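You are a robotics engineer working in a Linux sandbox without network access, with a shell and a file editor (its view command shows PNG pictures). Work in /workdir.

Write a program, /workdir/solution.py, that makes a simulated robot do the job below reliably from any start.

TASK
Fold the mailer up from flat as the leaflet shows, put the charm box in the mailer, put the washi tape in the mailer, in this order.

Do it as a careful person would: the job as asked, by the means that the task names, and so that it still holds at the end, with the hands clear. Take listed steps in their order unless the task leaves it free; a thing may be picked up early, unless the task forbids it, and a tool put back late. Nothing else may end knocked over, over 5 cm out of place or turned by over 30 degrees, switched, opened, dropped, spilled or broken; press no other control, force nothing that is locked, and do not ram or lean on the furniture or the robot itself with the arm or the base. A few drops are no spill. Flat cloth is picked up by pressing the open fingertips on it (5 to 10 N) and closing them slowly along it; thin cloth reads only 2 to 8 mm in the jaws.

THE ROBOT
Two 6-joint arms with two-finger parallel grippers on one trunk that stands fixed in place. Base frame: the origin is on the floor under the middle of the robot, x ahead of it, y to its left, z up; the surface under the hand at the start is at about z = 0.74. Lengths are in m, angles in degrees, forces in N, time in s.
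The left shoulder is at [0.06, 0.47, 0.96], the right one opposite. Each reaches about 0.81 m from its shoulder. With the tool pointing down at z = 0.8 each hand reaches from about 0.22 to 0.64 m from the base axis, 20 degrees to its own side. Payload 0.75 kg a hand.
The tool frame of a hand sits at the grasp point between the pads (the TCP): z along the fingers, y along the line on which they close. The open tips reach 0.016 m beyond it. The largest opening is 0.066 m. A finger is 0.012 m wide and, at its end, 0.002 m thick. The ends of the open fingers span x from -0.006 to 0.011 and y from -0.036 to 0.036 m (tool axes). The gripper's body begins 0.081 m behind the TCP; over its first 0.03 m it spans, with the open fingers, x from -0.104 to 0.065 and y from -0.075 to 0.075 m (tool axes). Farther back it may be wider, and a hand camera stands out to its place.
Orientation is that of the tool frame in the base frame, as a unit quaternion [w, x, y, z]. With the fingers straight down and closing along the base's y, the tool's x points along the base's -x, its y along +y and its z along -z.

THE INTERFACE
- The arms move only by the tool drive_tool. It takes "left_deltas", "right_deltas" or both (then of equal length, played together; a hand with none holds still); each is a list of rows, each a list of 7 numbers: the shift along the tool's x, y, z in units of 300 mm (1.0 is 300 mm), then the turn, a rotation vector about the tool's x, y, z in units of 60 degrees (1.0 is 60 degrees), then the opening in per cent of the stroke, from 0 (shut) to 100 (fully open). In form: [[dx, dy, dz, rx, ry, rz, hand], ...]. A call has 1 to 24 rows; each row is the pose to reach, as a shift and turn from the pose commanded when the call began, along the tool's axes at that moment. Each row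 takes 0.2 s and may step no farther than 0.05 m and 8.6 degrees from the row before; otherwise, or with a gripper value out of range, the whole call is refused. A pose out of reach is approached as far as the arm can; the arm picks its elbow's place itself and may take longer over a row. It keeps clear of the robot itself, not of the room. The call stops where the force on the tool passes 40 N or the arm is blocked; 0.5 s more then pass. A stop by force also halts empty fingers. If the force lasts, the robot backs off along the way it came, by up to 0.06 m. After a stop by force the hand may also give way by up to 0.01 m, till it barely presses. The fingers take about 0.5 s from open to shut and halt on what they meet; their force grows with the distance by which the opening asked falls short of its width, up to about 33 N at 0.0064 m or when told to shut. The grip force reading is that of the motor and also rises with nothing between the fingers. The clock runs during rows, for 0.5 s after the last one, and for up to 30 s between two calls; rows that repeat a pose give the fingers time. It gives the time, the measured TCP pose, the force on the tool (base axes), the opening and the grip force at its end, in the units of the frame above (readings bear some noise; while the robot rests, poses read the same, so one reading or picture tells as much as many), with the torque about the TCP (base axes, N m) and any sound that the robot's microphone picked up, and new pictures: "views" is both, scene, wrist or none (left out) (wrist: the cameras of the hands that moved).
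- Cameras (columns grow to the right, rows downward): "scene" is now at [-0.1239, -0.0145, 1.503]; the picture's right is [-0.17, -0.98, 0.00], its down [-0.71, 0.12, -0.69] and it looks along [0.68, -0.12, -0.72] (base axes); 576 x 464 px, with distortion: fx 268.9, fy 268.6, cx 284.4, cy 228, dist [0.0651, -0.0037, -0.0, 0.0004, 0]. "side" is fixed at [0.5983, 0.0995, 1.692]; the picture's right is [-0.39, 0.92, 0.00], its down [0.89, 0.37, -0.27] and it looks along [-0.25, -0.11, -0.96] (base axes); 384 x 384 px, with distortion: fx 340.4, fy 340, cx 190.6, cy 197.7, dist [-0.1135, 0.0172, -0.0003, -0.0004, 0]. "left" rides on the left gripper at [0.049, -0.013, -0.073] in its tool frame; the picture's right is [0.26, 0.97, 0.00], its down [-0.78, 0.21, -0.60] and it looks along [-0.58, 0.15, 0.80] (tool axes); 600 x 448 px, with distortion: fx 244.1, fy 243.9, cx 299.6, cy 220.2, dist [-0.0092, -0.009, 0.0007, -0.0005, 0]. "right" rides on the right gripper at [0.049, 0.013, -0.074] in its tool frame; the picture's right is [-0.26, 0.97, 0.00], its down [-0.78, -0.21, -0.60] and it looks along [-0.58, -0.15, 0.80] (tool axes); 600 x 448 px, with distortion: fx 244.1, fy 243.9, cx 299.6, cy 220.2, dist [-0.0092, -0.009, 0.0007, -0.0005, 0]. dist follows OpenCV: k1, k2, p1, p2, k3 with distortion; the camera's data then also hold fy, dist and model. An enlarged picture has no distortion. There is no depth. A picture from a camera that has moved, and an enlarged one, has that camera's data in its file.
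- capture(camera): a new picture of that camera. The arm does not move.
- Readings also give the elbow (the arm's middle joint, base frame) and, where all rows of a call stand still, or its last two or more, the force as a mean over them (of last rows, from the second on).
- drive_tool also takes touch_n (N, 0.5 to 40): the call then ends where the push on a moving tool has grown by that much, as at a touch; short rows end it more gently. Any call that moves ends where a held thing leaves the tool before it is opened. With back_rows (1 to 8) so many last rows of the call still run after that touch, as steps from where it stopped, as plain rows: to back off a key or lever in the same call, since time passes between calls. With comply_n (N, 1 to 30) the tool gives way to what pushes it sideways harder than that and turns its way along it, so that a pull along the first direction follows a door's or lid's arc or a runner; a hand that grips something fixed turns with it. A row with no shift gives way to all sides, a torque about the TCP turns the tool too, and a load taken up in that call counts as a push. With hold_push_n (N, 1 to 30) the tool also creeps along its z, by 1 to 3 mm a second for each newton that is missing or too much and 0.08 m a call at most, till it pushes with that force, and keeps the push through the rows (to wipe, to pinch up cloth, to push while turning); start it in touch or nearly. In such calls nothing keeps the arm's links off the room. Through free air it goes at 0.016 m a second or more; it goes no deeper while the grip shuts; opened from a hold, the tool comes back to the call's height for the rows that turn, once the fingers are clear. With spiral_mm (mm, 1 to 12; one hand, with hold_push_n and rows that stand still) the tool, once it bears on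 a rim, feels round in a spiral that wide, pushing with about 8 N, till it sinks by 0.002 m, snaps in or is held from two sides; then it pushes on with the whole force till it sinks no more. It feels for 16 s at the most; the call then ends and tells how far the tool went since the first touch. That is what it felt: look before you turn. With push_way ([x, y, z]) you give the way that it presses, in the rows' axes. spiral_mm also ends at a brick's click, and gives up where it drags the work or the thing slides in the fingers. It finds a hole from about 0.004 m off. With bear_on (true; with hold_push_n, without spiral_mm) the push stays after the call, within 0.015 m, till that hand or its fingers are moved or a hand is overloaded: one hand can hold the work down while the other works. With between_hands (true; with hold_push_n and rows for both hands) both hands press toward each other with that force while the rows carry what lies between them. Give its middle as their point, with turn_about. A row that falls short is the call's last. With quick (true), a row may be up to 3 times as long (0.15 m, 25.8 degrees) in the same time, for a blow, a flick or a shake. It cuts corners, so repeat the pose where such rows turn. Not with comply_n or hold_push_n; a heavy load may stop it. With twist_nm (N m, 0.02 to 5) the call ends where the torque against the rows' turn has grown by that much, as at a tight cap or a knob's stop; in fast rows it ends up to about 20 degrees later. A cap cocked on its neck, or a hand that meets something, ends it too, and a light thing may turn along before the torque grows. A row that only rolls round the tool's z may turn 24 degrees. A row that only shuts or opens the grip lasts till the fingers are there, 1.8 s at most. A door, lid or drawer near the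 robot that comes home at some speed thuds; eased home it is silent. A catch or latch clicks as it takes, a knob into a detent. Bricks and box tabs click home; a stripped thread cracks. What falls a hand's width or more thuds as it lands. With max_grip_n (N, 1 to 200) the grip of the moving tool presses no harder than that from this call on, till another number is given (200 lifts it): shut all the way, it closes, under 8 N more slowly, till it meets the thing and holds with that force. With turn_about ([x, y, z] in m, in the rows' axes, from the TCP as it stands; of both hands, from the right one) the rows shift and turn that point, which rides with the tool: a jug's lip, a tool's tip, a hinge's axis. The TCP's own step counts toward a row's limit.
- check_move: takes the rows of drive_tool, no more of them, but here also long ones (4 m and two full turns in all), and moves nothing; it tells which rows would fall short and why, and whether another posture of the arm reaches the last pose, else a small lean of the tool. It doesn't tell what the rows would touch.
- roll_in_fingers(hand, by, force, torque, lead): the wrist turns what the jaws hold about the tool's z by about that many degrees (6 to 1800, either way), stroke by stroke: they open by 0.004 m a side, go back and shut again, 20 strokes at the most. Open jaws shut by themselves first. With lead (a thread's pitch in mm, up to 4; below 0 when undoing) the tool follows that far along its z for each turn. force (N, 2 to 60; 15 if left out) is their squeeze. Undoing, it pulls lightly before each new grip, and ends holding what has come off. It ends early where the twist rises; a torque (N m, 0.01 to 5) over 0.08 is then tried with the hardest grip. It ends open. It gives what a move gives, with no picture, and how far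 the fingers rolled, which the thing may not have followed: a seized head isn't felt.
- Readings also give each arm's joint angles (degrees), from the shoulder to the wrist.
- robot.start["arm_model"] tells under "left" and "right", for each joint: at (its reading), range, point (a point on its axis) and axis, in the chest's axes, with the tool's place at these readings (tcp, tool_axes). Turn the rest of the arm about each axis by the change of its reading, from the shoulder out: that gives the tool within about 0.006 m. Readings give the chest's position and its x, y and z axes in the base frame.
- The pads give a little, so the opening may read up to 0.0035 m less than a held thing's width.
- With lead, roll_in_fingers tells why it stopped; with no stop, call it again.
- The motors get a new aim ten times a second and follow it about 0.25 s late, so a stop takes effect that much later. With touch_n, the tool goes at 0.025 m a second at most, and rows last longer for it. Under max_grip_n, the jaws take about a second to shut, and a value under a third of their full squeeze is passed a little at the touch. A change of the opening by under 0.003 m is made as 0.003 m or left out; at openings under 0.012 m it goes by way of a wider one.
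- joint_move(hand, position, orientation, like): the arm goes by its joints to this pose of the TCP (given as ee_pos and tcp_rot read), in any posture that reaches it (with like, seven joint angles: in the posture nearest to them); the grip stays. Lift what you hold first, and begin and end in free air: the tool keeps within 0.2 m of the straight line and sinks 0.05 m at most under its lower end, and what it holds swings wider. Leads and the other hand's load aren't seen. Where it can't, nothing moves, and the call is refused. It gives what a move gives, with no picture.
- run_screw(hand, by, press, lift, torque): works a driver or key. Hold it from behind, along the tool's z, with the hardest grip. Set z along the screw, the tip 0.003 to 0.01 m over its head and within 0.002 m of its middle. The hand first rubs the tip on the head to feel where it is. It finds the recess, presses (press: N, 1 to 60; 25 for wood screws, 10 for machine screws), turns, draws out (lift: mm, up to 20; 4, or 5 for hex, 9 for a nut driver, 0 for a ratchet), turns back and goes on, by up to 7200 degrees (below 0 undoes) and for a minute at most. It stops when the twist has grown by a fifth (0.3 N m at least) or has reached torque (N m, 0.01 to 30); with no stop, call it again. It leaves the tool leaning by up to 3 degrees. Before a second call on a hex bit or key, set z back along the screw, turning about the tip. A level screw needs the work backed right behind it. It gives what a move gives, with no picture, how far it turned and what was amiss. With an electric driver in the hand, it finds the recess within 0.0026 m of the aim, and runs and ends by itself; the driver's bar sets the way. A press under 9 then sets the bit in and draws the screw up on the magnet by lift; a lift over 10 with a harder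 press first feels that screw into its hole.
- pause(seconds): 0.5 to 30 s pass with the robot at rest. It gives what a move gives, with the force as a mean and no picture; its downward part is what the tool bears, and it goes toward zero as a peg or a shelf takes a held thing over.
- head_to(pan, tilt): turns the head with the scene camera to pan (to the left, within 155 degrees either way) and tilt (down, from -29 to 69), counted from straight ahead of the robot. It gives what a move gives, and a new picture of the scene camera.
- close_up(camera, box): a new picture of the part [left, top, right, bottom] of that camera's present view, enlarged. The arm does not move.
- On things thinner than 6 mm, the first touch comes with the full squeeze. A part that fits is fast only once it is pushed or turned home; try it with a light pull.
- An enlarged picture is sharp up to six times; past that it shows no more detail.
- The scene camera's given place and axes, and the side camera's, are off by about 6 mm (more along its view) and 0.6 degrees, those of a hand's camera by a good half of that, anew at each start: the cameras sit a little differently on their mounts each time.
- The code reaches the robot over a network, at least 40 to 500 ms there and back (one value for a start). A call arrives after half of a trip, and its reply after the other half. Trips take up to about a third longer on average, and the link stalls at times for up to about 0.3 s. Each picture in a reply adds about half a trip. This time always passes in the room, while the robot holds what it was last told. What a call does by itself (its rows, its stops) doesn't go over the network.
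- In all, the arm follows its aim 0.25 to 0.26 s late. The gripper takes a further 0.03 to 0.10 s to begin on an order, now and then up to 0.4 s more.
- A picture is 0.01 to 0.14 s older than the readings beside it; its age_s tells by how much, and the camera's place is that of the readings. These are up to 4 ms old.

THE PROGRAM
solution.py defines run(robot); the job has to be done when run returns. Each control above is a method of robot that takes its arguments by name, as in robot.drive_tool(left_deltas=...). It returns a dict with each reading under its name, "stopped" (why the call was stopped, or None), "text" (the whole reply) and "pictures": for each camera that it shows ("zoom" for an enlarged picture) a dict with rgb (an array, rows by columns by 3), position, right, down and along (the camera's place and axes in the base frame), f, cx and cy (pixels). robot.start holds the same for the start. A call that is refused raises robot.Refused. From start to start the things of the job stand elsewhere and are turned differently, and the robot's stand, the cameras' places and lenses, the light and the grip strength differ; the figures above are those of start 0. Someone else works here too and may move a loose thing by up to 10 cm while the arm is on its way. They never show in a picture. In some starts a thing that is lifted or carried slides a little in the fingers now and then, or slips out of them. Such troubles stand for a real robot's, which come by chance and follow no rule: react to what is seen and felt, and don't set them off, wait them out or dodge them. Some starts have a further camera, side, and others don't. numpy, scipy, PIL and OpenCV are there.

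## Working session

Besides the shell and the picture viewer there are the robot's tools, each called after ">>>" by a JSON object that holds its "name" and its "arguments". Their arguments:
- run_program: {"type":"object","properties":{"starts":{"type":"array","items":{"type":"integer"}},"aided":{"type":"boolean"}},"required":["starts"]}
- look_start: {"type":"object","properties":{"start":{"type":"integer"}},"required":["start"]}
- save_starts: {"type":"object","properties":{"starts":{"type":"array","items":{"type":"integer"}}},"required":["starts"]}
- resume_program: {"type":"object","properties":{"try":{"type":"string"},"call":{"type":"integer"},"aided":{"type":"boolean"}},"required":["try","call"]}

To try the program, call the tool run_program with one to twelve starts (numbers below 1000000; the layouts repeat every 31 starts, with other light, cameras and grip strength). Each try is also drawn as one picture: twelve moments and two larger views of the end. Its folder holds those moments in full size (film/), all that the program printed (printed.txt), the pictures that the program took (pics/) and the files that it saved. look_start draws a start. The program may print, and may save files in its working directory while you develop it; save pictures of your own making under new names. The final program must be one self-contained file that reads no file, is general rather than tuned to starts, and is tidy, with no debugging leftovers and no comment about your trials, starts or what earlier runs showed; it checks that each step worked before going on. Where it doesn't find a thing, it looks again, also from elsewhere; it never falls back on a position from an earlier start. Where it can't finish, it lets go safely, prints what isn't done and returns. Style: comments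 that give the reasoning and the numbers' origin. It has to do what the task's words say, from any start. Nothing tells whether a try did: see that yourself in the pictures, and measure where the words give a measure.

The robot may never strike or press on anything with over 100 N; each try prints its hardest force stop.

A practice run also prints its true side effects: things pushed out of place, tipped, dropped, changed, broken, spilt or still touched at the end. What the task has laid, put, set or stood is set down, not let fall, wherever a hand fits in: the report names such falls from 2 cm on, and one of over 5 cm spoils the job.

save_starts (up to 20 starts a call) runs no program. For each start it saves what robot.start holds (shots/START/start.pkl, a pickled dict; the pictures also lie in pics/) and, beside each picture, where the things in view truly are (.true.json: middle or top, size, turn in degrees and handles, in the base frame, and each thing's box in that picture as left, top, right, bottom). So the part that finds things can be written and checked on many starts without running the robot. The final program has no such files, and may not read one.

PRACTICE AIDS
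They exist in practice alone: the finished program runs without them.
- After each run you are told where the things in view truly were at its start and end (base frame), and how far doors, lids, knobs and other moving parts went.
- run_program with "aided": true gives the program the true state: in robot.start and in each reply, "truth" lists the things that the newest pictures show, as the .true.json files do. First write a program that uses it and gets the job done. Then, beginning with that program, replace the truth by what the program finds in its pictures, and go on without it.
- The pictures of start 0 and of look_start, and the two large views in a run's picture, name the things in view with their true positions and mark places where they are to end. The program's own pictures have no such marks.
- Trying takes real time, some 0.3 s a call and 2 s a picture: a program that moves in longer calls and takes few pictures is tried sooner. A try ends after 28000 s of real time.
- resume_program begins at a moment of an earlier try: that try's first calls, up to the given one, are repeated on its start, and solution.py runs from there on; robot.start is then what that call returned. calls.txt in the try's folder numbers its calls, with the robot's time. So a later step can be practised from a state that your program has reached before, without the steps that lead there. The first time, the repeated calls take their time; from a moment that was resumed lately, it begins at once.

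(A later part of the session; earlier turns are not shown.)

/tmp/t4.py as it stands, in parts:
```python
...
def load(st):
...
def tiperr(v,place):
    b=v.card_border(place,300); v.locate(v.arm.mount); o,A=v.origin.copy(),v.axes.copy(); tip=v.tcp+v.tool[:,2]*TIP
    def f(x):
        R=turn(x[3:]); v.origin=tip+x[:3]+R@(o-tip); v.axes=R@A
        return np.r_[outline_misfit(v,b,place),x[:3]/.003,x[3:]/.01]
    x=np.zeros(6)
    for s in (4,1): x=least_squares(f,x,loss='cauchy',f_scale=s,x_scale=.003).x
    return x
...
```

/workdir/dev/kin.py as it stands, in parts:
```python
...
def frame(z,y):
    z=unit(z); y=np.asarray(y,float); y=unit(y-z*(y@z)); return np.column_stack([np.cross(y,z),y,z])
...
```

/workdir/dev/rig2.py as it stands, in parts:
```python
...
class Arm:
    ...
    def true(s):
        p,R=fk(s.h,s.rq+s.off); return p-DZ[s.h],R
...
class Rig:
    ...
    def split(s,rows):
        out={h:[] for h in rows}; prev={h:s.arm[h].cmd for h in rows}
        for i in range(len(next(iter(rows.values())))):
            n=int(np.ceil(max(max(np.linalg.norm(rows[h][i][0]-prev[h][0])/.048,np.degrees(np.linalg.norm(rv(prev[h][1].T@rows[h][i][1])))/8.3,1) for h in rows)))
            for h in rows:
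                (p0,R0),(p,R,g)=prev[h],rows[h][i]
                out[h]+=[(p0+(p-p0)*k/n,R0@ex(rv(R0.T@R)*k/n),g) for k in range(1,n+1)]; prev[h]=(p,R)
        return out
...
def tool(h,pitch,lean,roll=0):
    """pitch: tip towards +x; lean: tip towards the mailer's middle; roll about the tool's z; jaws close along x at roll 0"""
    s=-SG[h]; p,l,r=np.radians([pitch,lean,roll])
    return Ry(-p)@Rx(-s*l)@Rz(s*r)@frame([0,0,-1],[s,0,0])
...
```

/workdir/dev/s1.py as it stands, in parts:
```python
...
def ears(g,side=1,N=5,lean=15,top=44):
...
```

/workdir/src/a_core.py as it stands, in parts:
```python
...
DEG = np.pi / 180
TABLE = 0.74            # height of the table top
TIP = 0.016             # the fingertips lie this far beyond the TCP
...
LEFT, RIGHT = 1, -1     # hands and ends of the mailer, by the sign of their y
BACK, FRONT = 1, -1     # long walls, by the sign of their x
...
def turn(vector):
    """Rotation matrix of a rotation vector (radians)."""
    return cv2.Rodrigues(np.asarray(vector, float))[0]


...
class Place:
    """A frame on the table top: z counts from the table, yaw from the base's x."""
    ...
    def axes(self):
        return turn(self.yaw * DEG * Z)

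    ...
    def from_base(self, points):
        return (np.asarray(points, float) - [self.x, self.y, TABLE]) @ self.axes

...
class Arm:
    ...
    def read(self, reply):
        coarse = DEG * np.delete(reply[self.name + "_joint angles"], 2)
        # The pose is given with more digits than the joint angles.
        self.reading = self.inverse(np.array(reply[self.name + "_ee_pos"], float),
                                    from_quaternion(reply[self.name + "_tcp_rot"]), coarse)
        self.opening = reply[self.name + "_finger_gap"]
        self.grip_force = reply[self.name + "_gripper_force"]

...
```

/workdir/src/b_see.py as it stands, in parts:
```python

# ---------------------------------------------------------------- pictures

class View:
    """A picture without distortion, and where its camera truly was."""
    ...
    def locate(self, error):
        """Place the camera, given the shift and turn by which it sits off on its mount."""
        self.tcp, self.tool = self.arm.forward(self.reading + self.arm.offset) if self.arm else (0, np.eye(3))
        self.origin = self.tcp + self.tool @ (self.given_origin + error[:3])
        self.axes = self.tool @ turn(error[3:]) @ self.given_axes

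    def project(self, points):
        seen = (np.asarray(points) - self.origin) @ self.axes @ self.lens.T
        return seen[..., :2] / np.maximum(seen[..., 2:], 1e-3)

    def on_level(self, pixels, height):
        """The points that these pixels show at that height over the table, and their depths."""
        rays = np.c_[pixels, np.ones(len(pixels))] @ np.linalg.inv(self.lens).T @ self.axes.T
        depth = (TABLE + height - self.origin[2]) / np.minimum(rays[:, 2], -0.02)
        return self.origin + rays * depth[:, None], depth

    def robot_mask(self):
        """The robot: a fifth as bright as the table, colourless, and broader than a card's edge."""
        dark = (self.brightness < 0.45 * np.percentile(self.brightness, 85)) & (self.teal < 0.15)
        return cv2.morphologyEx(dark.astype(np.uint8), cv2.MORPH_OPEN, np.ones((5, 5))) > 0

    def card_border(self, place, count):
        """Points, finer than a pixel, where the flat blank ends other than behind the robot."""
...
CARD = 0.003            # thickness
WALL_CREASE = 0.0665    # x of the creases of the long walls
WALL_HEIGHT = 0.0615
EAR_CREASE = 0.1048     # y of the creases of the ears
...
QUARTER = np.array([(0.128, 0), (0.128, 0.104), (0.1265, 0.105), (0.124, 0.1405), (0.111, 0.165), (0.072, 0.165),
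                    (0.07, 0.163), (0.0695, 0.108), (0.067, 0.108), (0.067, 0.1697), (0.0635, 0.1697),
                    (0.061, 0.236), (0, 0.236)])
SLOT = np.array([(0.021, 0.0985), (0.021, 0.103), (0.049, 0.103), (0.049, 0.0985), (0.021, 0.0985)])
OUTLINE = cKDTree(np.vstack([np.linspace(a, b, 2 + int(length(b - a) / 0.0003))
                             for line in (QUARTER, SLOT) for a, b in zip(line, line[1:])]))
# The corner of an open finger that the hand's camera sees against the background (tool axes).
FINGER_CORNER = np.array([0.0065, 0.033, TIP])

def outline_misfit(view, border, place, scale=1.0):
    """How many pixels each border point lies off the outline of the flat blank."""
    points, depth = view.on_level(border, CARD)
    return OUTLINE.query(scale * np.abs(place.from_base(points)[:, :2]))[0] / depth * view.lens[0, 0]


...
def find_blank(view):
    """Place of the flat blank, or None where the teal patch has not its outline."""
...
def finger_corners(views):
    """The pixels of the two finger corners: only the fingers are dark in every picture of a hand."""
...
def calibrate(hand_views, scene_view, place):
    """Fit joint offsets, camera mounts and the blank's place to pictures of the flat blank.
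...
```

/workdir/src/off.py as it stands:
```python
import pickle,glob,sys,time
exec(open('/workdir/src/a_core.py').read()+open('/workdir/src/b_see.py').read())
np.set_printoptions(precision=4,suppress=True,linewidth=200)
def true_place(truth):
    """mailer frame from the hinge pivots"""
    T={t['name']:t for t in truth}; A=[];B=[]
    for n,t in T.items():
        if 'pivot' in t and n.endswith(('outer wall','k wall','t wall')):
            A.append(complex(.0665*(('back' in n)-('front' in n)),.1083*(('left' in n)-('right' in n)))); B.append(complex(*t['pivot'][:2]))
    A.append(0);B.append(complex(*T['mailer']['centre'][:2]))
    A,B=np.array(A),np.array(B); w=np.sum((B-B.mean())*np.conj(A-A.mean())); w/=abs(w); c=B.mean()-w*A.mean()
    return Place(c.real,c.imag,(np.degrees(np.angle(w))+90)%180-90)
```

View /tmp/m.png

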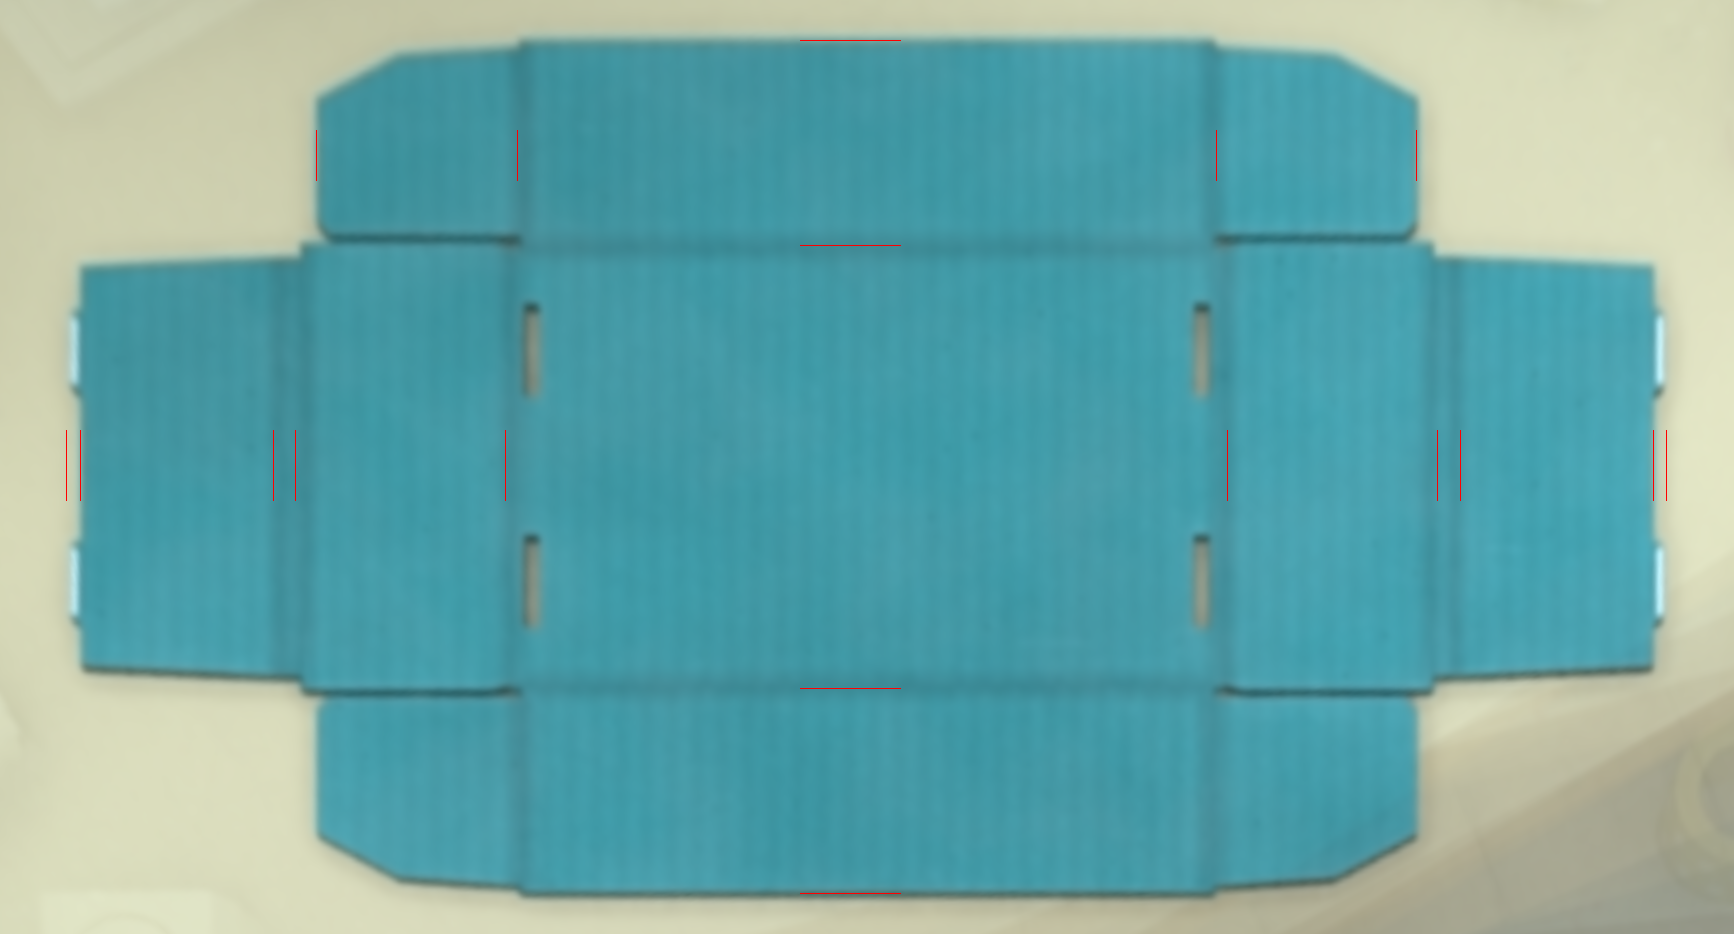

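```bash
cd /workdir; export OMP_NUM_THREADS=1; python3 - <<'E'
exec(open('/workdir/src/off.py').read())
import json,collections
A=collections.defaultdict(list)
for st in range(20):
    T=json.load(open(glob.glob(f'/workdir/shots/{st}/pics/*scene*.true.json')[0])); T=T.get('things',T) if isinstance(T,dict) else T
    p=true_place(T)
    for t in T:
        if 'pivot' in t:
            k=' '.join(w for w in t['name'].split()[1:] if w not in('left','right','front','back'))
            for f in ('centre','pivot'): A[k,f].append(np.abs(p.from_base(t[f])[:2]))
            if 'handles' in t: A[k,'h'].append(np.abs(p.from_base(t['handles'][0])[:2]))
for k,v in A.items(): print(k,len(v),np.round(np.mean(v,0)*1e3,2))
E
cat > /tmp/t11.py <<'E'
exec(open('/tmp/t4.py').read().split("if __name__")[0])
k=float(sys.argv[1]); OUTLINE=cKDTree(OUTLINE.data*k); S=[];AL=[];M=[];TP=[];MO=[]
for st in [0,1,2,3,4,5,6,7,8,9,14,18]:
    arms,V,ZZ,tp=load(st); p0=find_blank(ZZ[1])
    err,place,share=calibrate([V[1][:12],V[-1][:12]],ZZ[1],p0); AL.append(err[:3]@ZZ[1].axes[:,2])
    for h,a in arms.items():
        E=np.array([tiperr(v,place) for v in V[h]]); S.append(E[:,:3].std(0)); M.append(E[12:,:3].mean(0)*[1,h,1]); MO.append(np.r_[a.offset/DEG,a.mount[:3]*1e3*[1,h,1]])
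        c=finger_corners(V[h][:12]); v=V[h][0]; v.locate(a.mount); due=v.project(v.tcp+FINGER_CORNER*[[1,-1,1],[1,1,1]]@v.tool.T); TP.append((due-c).ravel())
print(k,'sd',np.mean(S,0)*1e3,'valmean',np.mean(M,0)*1e3,'along',np.mean(AL)*1e3,'tips',np.mean(TP,0),'mean off',np.round(np.mean(MO,0),2))
E
(python3 /tmp/t11.py 1.0 & python3 /tmp/t11.py 1.009; wait)
```

```text
('wall top', 'centre') 39 [  0.36 174.76]
('wall top', 'pivot') 39 [  0.26 171.28]
('outer wall', 'centre') 39 [  0.34 139.96]
('outer wall', 'pivot') 39 [  0.17 108.3 ]
('inner wall', 'centre') 39 [  0.39 209.17]
('inner wall', 'pivot') 39 [  0.38 178.05]
('inner wall', 'h') 39 [  0.38 232.4 ]
('ear', 'centre') 70 [ 96.69 134.84]
('ear', 'pivot') 70 [ 98.73 104.85]
('ear', 'h') 70 [ 92.71 159.4 ]
('wall', 'centre') 37 [98.08  0.33]
('wall', 'pivot') 37 [66.58  0.21]
1.0 sd [0.7967 0.9554 0.8993] valmean [-0.2579  0.1901  0.197 ] along 9.21007351869886 tips [0.6547 1.1805 0.0515 1.3144] mean off [ 0.06  0.42 -0.48  0.33  0.25  0.06 -0.56 -0.61  0.3 ]
1.009 sd [0.7138 0.6903 0.7284] valmean [ 0.0258  0.1449 -0.0982] along 2.2421162794138114 tips [ 1.0286  1.5508 -0.3805  1.6558] mean off [-0.11  0.17 -0.28  0.33  0.23 -0.08 -0.18 -0.43 -0.12]
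```

```bash
cd /workdir; export OMP_NUM_THREADS=1; sed -i 's/k=float(sys.argv\[1\])/k=np.array(sys.argv[1:3],float)/' /tmp/t11.py; (python3 /tmp/t11.py 1.012 1.012 & python3 /tmp/t11.py 1.009 1.014; wait);  (python3 /tmp/t11.py 1.016 1.016 & python3 /tmp/t11.py 1.014 1.009; wait)
```

```text
[1.009 1.014] sd [0.5701 0.5596 0.588 ] valmean [ 0.0865  0.1141 -0.1227] along -0.6801645593011684 tips [ 1.1199  1.7693 -0.4597  1.8365] mean off [-0.2   0.12 -0.23  0.33  0.23 -0.15  0.03 -0.24 -0.18]
[1.012 1.012] sd [0.7206 0.6335 0.7351] valmean [ 0.1254  0.1277 -0.1988] along -0.07532231718686581 tips [ 1.1477  1.6649 -0.5241  1.7638] mean off [-0.16  0.09 -0.21  0.33  0.22 -0.12 -0.05 -0.37 -0.26]
[1.016 1.016] sd [0.753  0.6059 0.7876] valmean [ 0.2534  0.1017 -0.3178] along -3.1745059201702746 tips [ 1.3219  1.7884 -0.7063  1.8845] mean off [-0.24 -0.02 -0.12  0.33  0.21 -0.19  0.1  -0.28 -0.45]
[1.014 1.009] sd [0.9534 0.7773 0.9693] valmean [ 0.1571  0.1212 -0.2177] along 1.2802285100355115 tips [ 1.1504  1.4844 -0.5341  1.6241] mean off [-0.12  0.09 -0.22  0.32  0.22 -0.08 -0.19 -0.51 -0.3 ]
```

```bash
cd /workdir; export OMP_NUM_THREADS=1; cat > /tmp/t12.py <<'E'
exec(open('/tmp/t4.py').read().split("if __name__")[0])
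k=np.array(sys.argv[1:3],float); Q=QUARTER*k; SL=SLOT*k; OUTLINE=cKDTree(OUTLINE.data*k); PT=[];S=[];AL=[]
for st in [0,1,2,3,4,5,6,7,8,9,14,18]:
    arms,V,ZZ,tp=load(st); p0=find_blank(ZZ[1])
    err,place,share=calibrate([V[1],V[-1]],ZZ[1],p0); AL.append(err[:3]@ZZ[1].axes[:,2])
    for h,a in arms.items():
        E=[]
        for v in V[h]:
            E.append(tiperr(v,place)); p,d=v.on_level(v.card_border(place,800),CARD); PT.append(np.abs(place.from_base(p)[d<.22,:2]))
        S.append(np.std(E,0)[:3])
PT=np.vstack(PT); print(k,np.mean(S,0)*1e3,np.mean(AL)*1e3)
def med(ax,c,lo,hi):
    m=(np.abs(PT[:,ax]-c)<.002)&(PT[:,1-ax]>lo)&(PT[:,1-ax]<hi); return round(np.median(PT[m,ax])*1e3,2),int(m.sum())
print('wall edge',med(0,.129,0,.1),'ear end',med(1,.167,.075,.108),'inner end',med(1,.239,0,.018),'outer side',med(0,.0676,.12,.16),'ear side',med(0,.0705,.12,.16),'inner side',med(0,.0635,.18,.19),med(0,.062,.225,.235),'ear top',med(0,.127,.11,.115),med(0,.1255,.133,.138),'step',med(1,.172,.0645,.0665),'slot',med(1,.0995,.025,.045),med(1,.1045,.025,.045))
im=np.zeros((700,1250),np.float32); np.add.at(im,(np.clip((PT[:,0]/.0002).astype(int),0,699),np.clip((PT[:,1]/.0002).astype(int),0,1249)),1)
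im=cv2.cvtColor(np.clip(im*40,0,255).astype(np.uint8),cv2.COLOR_GRAY2BGR)
for L in (Q,SL): cv2.polylines(im,[(L[:,::-1]/.0002).astype(np.int32)],False,(0,0,255),1)
cv2.imwrite(f'/tmp/m{sys.argv[2]}.png',im)
E
(python3 /tmp/t12.py 1.006 1.015 & python3 /tmp/t12.py 1.003 1.016; wait)
```

```text
[1.003 1.016] [0.594  0.4878 0.6405] -0.6817134596474129
wall edge (np.float64(128.57), 27382) ear end (np.float64(167.69), 18815) inner end (np.float64(239.37), 7724) outer side (np.float64(68.33), 5738) ear side (np.float64(69.31), 4012) inner side (np.float64(63.27), 7182) (np.float64(61.29), 5397) ear top (np.float64(126.28), 2260) (np.float64(124.83), 2341) step (np.float64(172.81), 1312) slot (np.float64(100.33), 15184) (np.float64(104.45), 14777)
[1.006 1.015] [0.5169 0.4809 0.5578] -0.7259130731722391
wall edge (np.float64(128.93), 27331) ear end (np.float64(167.54), 18737) inner end (np.float64(239.23), 7696) outer side (np.float64(68.41), 5762) ear side (np.float64(69.42), 3908) inner side (np.float64(63.46), 7150) (np.float64(61.48), 5383) ear top (np.float64(126.63), 2263) (np.float64(125.18), 2325) step (np.float64(172.75), 1318) slot (np.float64(100.2), 15280) (np.float64(104.32), 14599)
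```

View /tmp/m1.015.png

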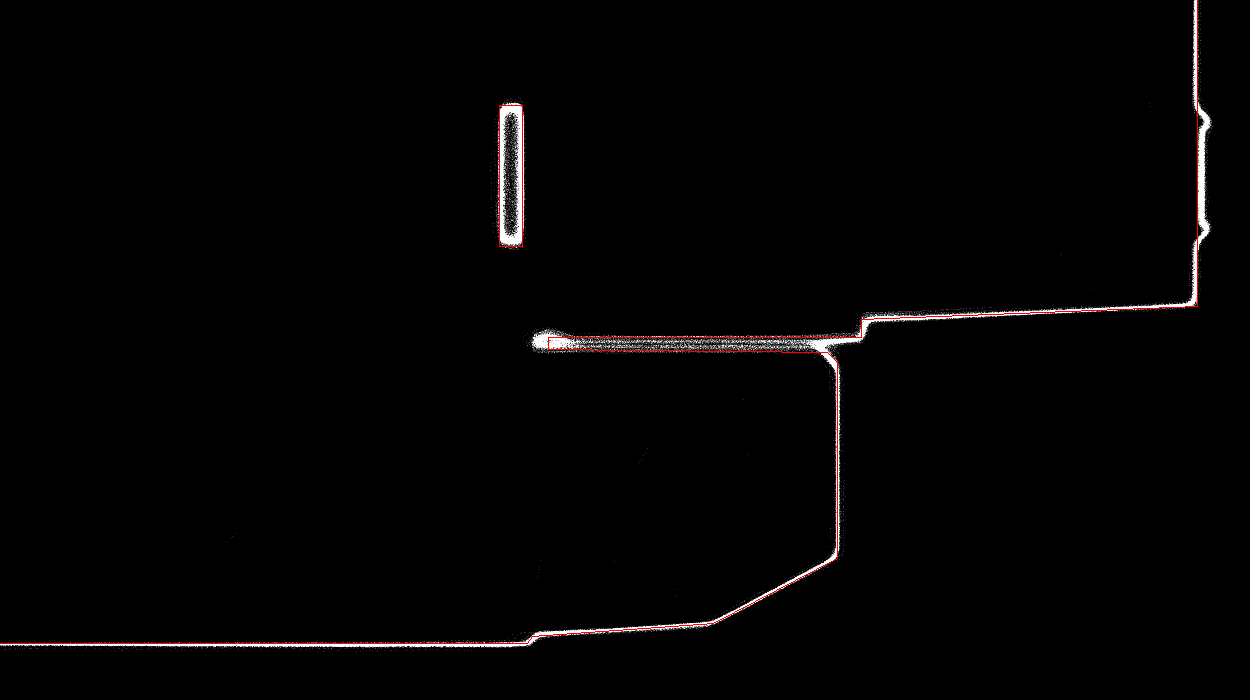

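```bash
cd /workdir; export OMP_NUM_THREADS=1; python3 - <<'E'
s=open('src/b_see.py').read()
a=s.index("WALL_HEIGHT = 0.0615"); b=s.index("OUTLINE = cKDTree")
s=s[:a]+'''WALL_HEIGHT = 0.0625
EAR_CREASE = 0.1048     # y of the creases of the ears
EAR_LENGTH = 0.0627
SIDE_CREASE = 0.1083    # y of the creases of the side walls
OUTER, RIM, INNER = 0.063, 0.0067, 0.0612   # the three panels of a side wall, from the floor out
# A quarter of the flat blank's outline, and one of the floor's slots.
QUARTER = np.array([(0.129, 0), (0.129, 0.1058), (0.127, 0.1075), (0.1248, 0.1422), (0.1113, 0.1675), (0.073, 0.1675),
                    (0.0697, 0.1645), (0.0694, 0.107), (0.0682, 0.107), (0.068, 0.1727), (0.064, 0.1727),
                    (0.061, 0.2392), (0, 0.2392)])
SLOT = np.array([(0.021, 0.1002), (0.021, 0.1043), (0.049, 0.1043), (0.049, 0.1002), (0.021, 0.1002)])
'''+s[b:]
s=s.replace("FINGER_CORNER = np.array([0.0065, 0.033, TIP])","FINGER_CORNER = np.array([0.007, 0.0328, TIP])")
open('src/b_see.py','w').write(s)
open('src/c_model.py','w').write('''

# ---------------------------------------------------------------- the mailer, folded in part

# The creases, with the range (degrees, up and inwards) in which each is looked for. A side
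# wall's "curl" is the sum of its two upper creases: 180 when it is rolled over the ears.
CREASES = {**{("wall", side): (0, 130) for side in (BACK, FRONT)},
           **{("ear", side, end): (-90, 150) for side in (BACK, FRONT) for end in (LEFT, RIGHT)},
           **{("side", end): (0, 100) for end in (LEFT, RIGHT)},
           **{("curl", end): (0, 185) for end in (LEFT, RIGHT)}}


def slab(outline, creased):
    """A panel: its lower and upper face, and which edges are cut rather than creased."""
    faces = np.array([[(x, y, z) for x, y in outline] for z in (0, CARD)])
    return faces, [i for i in range(len(outline)) if i not in creased]


def strip(x0, y0, x1, y1, creased):
    return slab([(-x0, y0), (x0, y0), (x1, y1), (-x1, y1)], creased)


# The panels of the back wall and the left end; the others are their mirror images.
FLOOR_PANEL = strip(WALL_CREASE, -SIDE_CREASE, WALL_CREASE, SIDE_CREASE, (0, 1, 2, 3))
WALL_PANEL = slab([(WALL_CREASE, -EAR_CREASE), (WALL_CREASE, EAR_CREASE), (0.129, EAR_CREASE), (0.129, -EAR_CREASE)],
                  (0, 1, 3))
EAR_PANEL = slab([(0.0694, EAR_CREASE), (0.127, EAR_CREASE), *QUARTER[3:7]], (0,))
OUTER_PANEL = strip(0.068, SIDE_CREASE, 0.068, SIDE_CREASE + OUTER, (0, 2))
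RIM_PANEL = strip(0.064, SIDE_CREASE + OUTER, 0.064, SIDE_CREASE + OUTER + RIM, (0, 2))
INNER_PANEL = strip(0.064, SIDE_CREASE + OUTER + RIM, 0.061, SIDE_CREASE + OUTER + RIM + INNER, (0,))


def about_wall_crease(points, angle):
    """Points that ride on the back wall, when that is folded up by this angle."""
    pivot = np.array([WALL_CREASE, 0, CARD / 2])
    return (np.asarray(points) - pivot) @ turn(angle * DEG * Y) + pivot


def about_cross_crease(points, y, angle):
    """Points beyond a crease across the left end, when that is folded up by this angle."""
    pivot = np.array([0, y, CARD / 2])
    return (np.asarray(points) - pivot) @ turn(-angle * DEG * X) + pivot


def on_ear(points, wall, ear):
    return about_wall_crease(about_cross_crease(points, EAR_CREASE, ear), wall)


def on_side_wall(points, *angles):
    """Points of the outer panel, the rim or the inner panel, by the number of angles given."""
    for y, angle in reversed(list(zip(np.cumsum([SIDE_CREASE, OUTER, RIM]), angles))):
        points = about_cross_crease(points, y, angle)
    return points


@dataclass
class Mailer:
    place: Place
    folds: dict         # the angle of each crease

    def panels(self):
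        """Faces and cut edges of all panels, in the mailer's frame."""
        result = [FLOOR_PANEL]
        for side in (BACK, FRONT):
            wall = self.folds["wall", side]
            result.append((about_wall_crease(WALL_PANEL[0], wall) * [side, 1, 1], WALL_PANEL[1]))
            for end in (LEFT, RIGHT):
                result.append((on_ear(EAR_PANEL[0], wall, self.folds["ear", side, end]) * [side, end, 1], EAR_PANEL[1]))
        for end in (LEFT, RIGHT):
            angles = [self.folds["side", end]] + [self.folds["curl", end] / 2] * 2
            for n, (faces, cuts) in enumerate((OUTER_PANEL, RIM_PANEL, INNER_PANEL), 1):
                result.append((on_side_wall(faces, *angles[:n]) * [1, end, 1], cuts))
        return result

    def changed(self, name, by):
        """A copy with one coordinate of the place, or one crease, changed by that much."""
        if name in self.folds:
            return Mailer(self.place, {**self.folds, name: float(np.clip(self.folds[name] + by, *CREASES[name]))})
        return Mailer(replace(self.place, **{name: getattr(self.place, name) + by}), self.folds)

    def drawn(self, view):
        """Which pixels show its teal faces. The camera looks down, so high panels are drawn last."""
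        mask = np.zeros(view.size[::-1], np.uint8)
        axes, eye = self.place.axes, self.place.from_base(view.origin)
        for faces, cuts in sorted(self.panels(), key=lambda panel: panel[0][..., 2].max()):
            pixels = np.round(16 * view.project(faces @ axes.T + [self.place.x, self.place.y, TABLE])).astype(np.int32)
            for i in cuts:
                j = (i + 1) % faces.shape[1]
                cv2.fillConvexPoly(mask, pixels[[0, 0, 1, 1], [i, j, j, i]], 0, cv2.LINE_8, 4)
            upper_is_seen = (eye - faces[0, 0]) @ (faces[1, 0] - faces[0, 0]) > 0
            cv2.fillConvexPoly(mask, pixels[int(upper_is_seen)], 1, cv2.LINE_8, 4)
        return mask


def fit_mailer(view, guesses, creases=tuple(CREASES)):
    """The mailer that covers the most teal and the least table, and the share that stays wrong."""
    evidence = (np.clip((view.teal - 0.08) / 0.15, -1, 1) * ~view.robot_mask()).astype(np.float32).ravel()

    def score(mailer, start):
        # A crease that the picture tells little about stays where it was thought to be.
        return evidence @ mailer.drawn(view).ravel() - sum(abs(mailer.folds[c] - start.folds[c]) for c in creases)

    def climb(mailer, start, loose, sizes):
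        best = score(mailer, start)
        for size in sizes:
            steps = {"x": 0.001 * size, "y": 0.001 * size, "yaw": 0.4 * size, **dict.fromkeys(loose, 2 * size)}
            better = True
            while better:
                better = False
                for name, step in steps.items():
                    for trial in (mailer.changed(name, step), mailer.changed(name, -step)):
                        value = score(trial, start)
                        if value > best:
                            mailer, best, better = trial, value, True
                            break
        return mailer

    start = mailer = max((climb(guess, guess, (), (24, 8, 3, 1)) for guess in guesses), key=lambda m: score(m, m))
    for sizes in ((3, 1), (1, 0.4)):
        for crease in creases:
            changes = np.r_[0, np.arange(*CREASES[crease], 6) - mailer.folds[crease]]
            mailer = max((mailer.changed(crease, by) for by in changes), key=lambda m: score(m, start))
        mailer = climb(mailer, start, creases, sizes)
    drawn, evidence = mailer.drawn(view) > 0, evidence.reshape(view.teal.shape)
    _, patches = cv2.connectedComponents((evidence > 0).astype(np.uint8))
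    card = np.isin(patches, patches[drawn & (evidence > 0)])
    wrong = ((card & ~drawn) | (drawn & (evidence < 0))).astype(np.uint8)
    # Slivers along the edges do not count.
    return mailer, cv2.morphologyEx(wrong, cv2.MORPH_OPEN, np.ones((4, 4))).sum() / max((card & drawn).sum(), 1)
''')
E
cat > src/off.py <<'E'
import pickle,glob,sys,time,os
exec(''.join(open('/workdir/src/'+f).read() for f in ('a_core.py','b_see.py','c_model.py','d_things.py') if os.path.exists('/workdir/src/'+f)))
exec(open('/workdir/src/truth.py').read())
np.set_printoptions(precision=4,suppress=True,linewidth=200)
E
cat > src/truth.py <<'E'
def true_frame(truth):
    T={t['name']:t for t in truth}; A=[];B=[]
    for n,t in T.items():
        if 'pivot' in t and n.endswith(('outer wall','k wall','t wall')):
            A.append(complex(.0665*(('back' in n)-('front' in n)),.1083*(('left' in n)-('right' in n)))); B.append(complex(*t['pivot'][:2]))
    A.append(0);B.append(complex(*T['mailer']['centre'][:2]))
    A,B=np.array(A),np.array(B); w=np.sum((B-B.mean())*np.conj(A-A.mean())); w/=max(abs(w),1e-9); c=B.mean()-w*A.mean()
    return c,np.degrees(np.angle(w))
def true_place(truth):
    c,a=true_frame(truth); return Place(c.real,c.imag,(a+90)%180-90)
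def true_folds(truth):
    k=1 if abs(true_frame(truth)[1])<90 else -1; N={t['name'][7:]:t['now'] for t in truth if 'now' in t}; F={}; nan=float('nan')
    for s,sn in ((k,'back'),(-k,'front')):
        F['wall',s]=N.get(sn+' wall',nan)
        for e,en in ((k,'left'),(-k,'right')):
            F['ear',s,e]=N.get(f'{en} {sn} ear',nan); F['side',e]=N.get(en+' outer wall',nan); F['curl',e]=N.get(en+' wall top',nan)+N.get(en+' inner wall',nan)
    return F
def fstr(F): return ' '.join(('|' if i in(2,6) else '')+f'{F[c]:4.0f}' for i,c in enumerate(CREASES))
E
cat > /tmp/t13.py <<'E'
exec(open('/workdir/src/off.py').read())
L=pickle.load(open(f'/workdir/runs/{sys.argv[1]}_start2/log.pkl','rb'))
err=None
for i,(t,c,r) in enumerate(L):
    if 'zoom' not in r.get('pictures',{}): continue
    v=View(r['pictures']['zoom'],np.zeros(6) if err is None else err); tp=true_place(r['truth']); tf=true_folds(r['truth'])
    if err is None:
        b=v.card_border(tp,600); sp=np.repeat([.006,.6*DEG],3)
        def f(x): v.locate(x*sp); return np.r_[outline_misfit(v,b,tp)*.2,x]
        err=least_squares(f,np.zeros(6),loss='soft_l1').x*sp; v.locate(err); m=Mailer(tp,dict.fromkeys(CREASES,0.))
    if L[i-1][0] not in('away','rel','open','up','off','hup'): continue
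    t0=time.time(); G=[m]
    for e in (1,-1):
        if tf['side',e]>30: G+=[Mailer(m.place,{**m.folds,('side',e):a,('curl',e):b}) for a,b in((47,100),(90,180))]
    m,w=fit_mailer(v,G)
    print(f'{i:3d} {L[i-1][0]:5s} {time.time()-t0:.1f}s',np.round([(m.place.x-tp.x)*1e3,(m.place.y-tp.y)*1e3,m.place.yaw-tp.yaw],1),f'{w:.3f}',fstr(m.folds),'   T',fstr(tf),flush=True)
E
(python3 /tmp/t13.py 048 >/tmp/o1 & python3 /tmp/t13.py 037 > /tmp/o2; wait; cat /tmp/o2; echo; tail -22 /tmp/o1)
```

```text
 11 up    0.6s [ 0.4 -0.  -0.3] 0.002    0    0 |  -2   -0    0    1 |   0    1    1    0    T    0    0 |   0    0    0    0 |  -0   -0    0    0
 13 away  0.6s [ 0.3 -0.1 -0.3] 0.003    0    0 |  -4   -1    0    1 |   0    0    0    0    T  nan    0 |   0    0    0    0 |  -0   -0    0    0
 20 rel   0.5s [ 0.4  0.2 -0. ] 0.000    0    0 |  -3   -2    0    1 |   0    0    0    0    T    0    0 |   0    0  nan    0 |   0    0    0    0
 29 open  0.5s [ 0.4 -0.2  0.1] 0.000    0    0 |  -4   -2    0    1 |   0    0    0    0    T    0    0 |   0    0    0    0 |   0    0    0    0
 34 up    0.5s [ 0.4 -0.2  0.1] 0.000    0    0 |  -4   -3    0    1 |   0    0    0    0    T    0    0 |   0    0    0    0 |   0    0    0    0
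 43 off   0.5s [ 0.6  0.2 -0.2] 0.001    0    0 |  -2   -3    1    0 |   0    0    0    0    T    1    0 |   0    0    0    0 |   0    0    0    0
 45 hup   0.5s [ 0.6 -0.  -0. ] 0.001    0    0 |  -1   -3    1    0 |   0    0    1    0    T    1    0 |   0    0    0    0 |   0    0    0    0
 47 away  0.5s [ 0.7 -0.  -0. ] 0.001    0    0 |  -1   -1    1    0 |   0    0    1    0    T  nan    0 |   0    0    0    0 |   0    0    0    0
 54 up    0.5s [0.4 0.2 0.2] 0.001    0    0 |  -1    0    0    0 |   0    0    1    0    T    1    0 |   0    0    0    0 |   0   -0    0    0
 56 away  0.5s [0.4 0.6 0.2] 0.001    0    0 |  -2   -1    0    0 |   0    0    0    0    T  nan    0 |   0    0    0    0 |   0   -0    0    0
 63 rel   0.5s [0.8 0.2 0.1] 0.000    0    0 |  -2   -1   19    0 |   0    0    0    0    T    1   -0 |   0    0   19    0 |   0    0    0    0
 72 open  0.6s [ 7.8 -0.4 -0.1] 0.020   91   21 |  11   -4   23    0 |   0    0    0    0    T    1   27 |   0    1   22    0 |   0    1    0    0
 77 up    0.6s [ 0.4  0.6 -0.1] 0.001   84   21 |   8  -10    8    1 |   0    0    0    2    T    1   20 |   0    1    8    0 |   0    1    0    0
 86 off   0.8s [ 7.4 -0.2  0.1] 0.057   91   48 |  21   20   -4   -2 |   0    0    0    0    T    1   83 |   0    1  -28  -28 |   0    0    1    0
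 88 hup   0.6s [ 2.8  0.4 -0.2] 0.023   86   52 |  25    4   -4   -9 |   0    0    0    0    T    1   83 |   0    1  -28  -28 |   0    0    1    0
101 open  0.6s [ 1.2  0.8 -0.2] 0.024   85   54 |  23    2   -5   -8 |   0    0    0    0    T    0   83 |  -0    1  -28  -28 |   0    0    1    0
112 open  0.5s [ 1.   0.8 -0.2] 0.010   85   54 |  13    1    0   -9 |   0    0    0    0    T    0   82 |  -0    1   94  -28 |   0    0    1    0
114 hup   0.5s [ 0.8  0.8 -0. ] 0.015   85   54 |  11    2   -1  -10 |   0    0    0    0    T    0   82 |   0    1   94  -28 |  -0    0    1    0
128 open  0.5s [ 0.8  0.8 -0. ] 0.012   85   54 |  14    2   -1  -10 |   0    0    0    0    T    0   82 |   0    0   94  -28 |   0    0    1    0
139 open  0.6s [1.  0.2 0.1] 0.001   86   54 |  13    4   -1   -1 |   0    0    0    0    T    0   83 |   0    0   94   94 |   0    0    1    0
141 hup   0.5s [1.  0.2 0.3] 0.009   86   54 |  13    3   -1   -1 |   0    0    0    0    T    0   83 |   0    0   94   94 |   0    0    1    0
153 rel   0.6s [ 1.2  0.8 -0. ] 0.006   86   54 |  13    2   11    0 |  18    0    0    0    T    0   83 |   0    0   94   94 |  18    0    1    0
166 open  0.7s [1.2 1.4 0.1] 0.012   86   54 |  44    2   36    0 |  54    0   84    0    T    0   84 |   0    0   89   94 |  50    0   87    0
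168 hup   0.6s [0.8 0.4 0.2] 0.015   86   54 |  44    2   37    0 |  54    0   82    0    T    0   84 |   0    0   89   94 |  50    0   87    0
179 rel   0.6s [0.4 0.2 0.5] 0.004   85   55 |  44    3   29   -2 |  46    0  107    0    T    0   84 |   0    0   89   94 |  43    1  109    0
192 open  0.6s [0.2 0.2 0.3] 0.005   85   55 |  44    3   29   -1 |  46    0  107    0    T    0   84 |   0    0   89   91 |  43    1  109    0
194 hup   0.7s [ 0.4 -0.2 -0.1] 0.004   85   55 |  40    3   30    0 |  47    0   84    2    T    0   84 |   0    0   89   91 |  44    1   87    0

 49 away  0.5s [0.8 0.2 0. ] 0.000    0    0 |  -1   -1    1    1 |   0    0    0    0    T  nan    0 |   0    0    0    0 |   0    0    0    0
 56 up    0.5s [ 0.6 -0.   0.4] 0.001    0    0 |  -0    0    1    1 |   0    0    1    0    T    1    0 |   0    0    0    0 |  -0    0    0    0
 58 away  0.5s [0.6 0.1 0.4] 0.001    0    0 |  -1   -1    1    1 |   0    0    1    0    T  nan    0 |   0    0    0    0 |  -0    0    0    0
 65 rel   0.5s [ 0.6  0.4 -0. ] 0.000    0    0 |  -1   -1   19    1 |   0    0    0    1    T    1   -0 |   0    0   19    0 |   0    0    0    0
 74 open  0.6s [0.8 0.2 0.3] 0.000    0   28 |  -1   -1   22    1 |   0    0    1    0    T    1   27 |   0    1   22    0 |   0    1    0    0
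 79 up    0.7s [-2.   0.8 -0.1] 0.000    2   23 |  -2   -1    8    1 |   2    3    0    0    T    1   20 |   0    1    8    0 |   0    1    0    0
 90 off   0.6s [ 4.6 -0.2  0.9] 0.046   88   51 |  27   -9   -5   -3 |   0    0    0    0    T    1   90 |   0    1  -37  -37 |   0    0    1    0
 92 hup   0.6s [ 1.   0.6 -0. ] 0.025   84   54 |  29    2  -24  -11 |   0    0    0    0    T    1   90 |   0    1  -37  -37 |   0    0    1    0
105 open  0.5s [ 1.2  0.6 -0. ] 0.026   85   54 |  18    4  -24  -11 |   0    0    0    0    T    0   89 |  -0    1  -37  -37 |   0    0    1    0
116 open  0.5s [ 1.2  1.  -0. ] 0.013   85   54 |  12    4   -1  -11 |   0    0    0    0    T    0   88 |   0    1   94  -37 |   0    0    1    0
118 hup   0.6s [ 1.2  0.4 -0. ] 0.019   85   54 |  11    3   -1  -10 |   0    0    0    0    T    0   88 |   0    1   94  -37 |   0    0    1    0
132 open  0.5s [1.2 0.4 0.1] 0.015   86   54 |  11    3   -1  -11 |   0    0    0    0    T    0   88 |   0    0   94  -37 |   0    0    1    0
143 open  0.6s [ 1.   0.4 -0.1] 0.001   86   54 |  11    3   -1   -1 |   0    0    0    0    T    0   88 |   0    0   94   93 |   0    0    1    0
145 hup   0.6s [ 0.8 -0.  -0.1] 0.010   86   54 |  11    2   -1    0 |   0    0    0    0    T    0   88 |   0    0   94   93 |   0    0    1    0
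158 rel   0.6s [ 1.2  0.4 -0.3] 0.006   86   54 |  12    2   11    1 |  18    0    5    2    T    0   88 |   0    0   94   93 |  20    0    2    0
165 hup   0.6s [ 1.2  1.  -0.3] 0.006   86   54 |  12    2   -9    1 |  91    0  185    2    T    0   88 |   0    0   94   93 |  90    0   97    0
175 open  0.8s [22.6  5.4 -6.7] 0.016   83   52 | -11   16  -13    1 |  80    0  114    7    T    0   88 |   0    0   88   92 |  72    3  113    3
180 up    0.7s [0.8 0.4 0.2] 0.005   85   54 | -24    4  -11    1 |  47    0   99    3    T   -0   88 |   0    1   88   92 |  46    0  100    2
194 rel   0.7s [1.4 1.6 1.1] 0.003   86   54 | -69    5  -11    8 |  48   14  105    6    T    0   88 |   0    1   88   92 |  46   19  108    2
201 hup   0.8s [1.2 0.6 0.5] 0.006   86   54 | -79   -0  -12  -18 |  48   90   98  185    T    0   88 |   0    1   88   93 |  46   90  100   97
211 open  0.8s [12.8 -3.4  7.5] 0.019   74   54 | -86  -17   25   72 |  43   77  106  185    T    0   88 |   2    1   88   88 |  46   65   98  107
216 up    0.8s [ 1.4  0.6 -0.1] 0.004   86   54 | -75   -3   32   32 |  45   49  102   97    T    0   88 |   1    0   88   88 |  46   48   98   97
```

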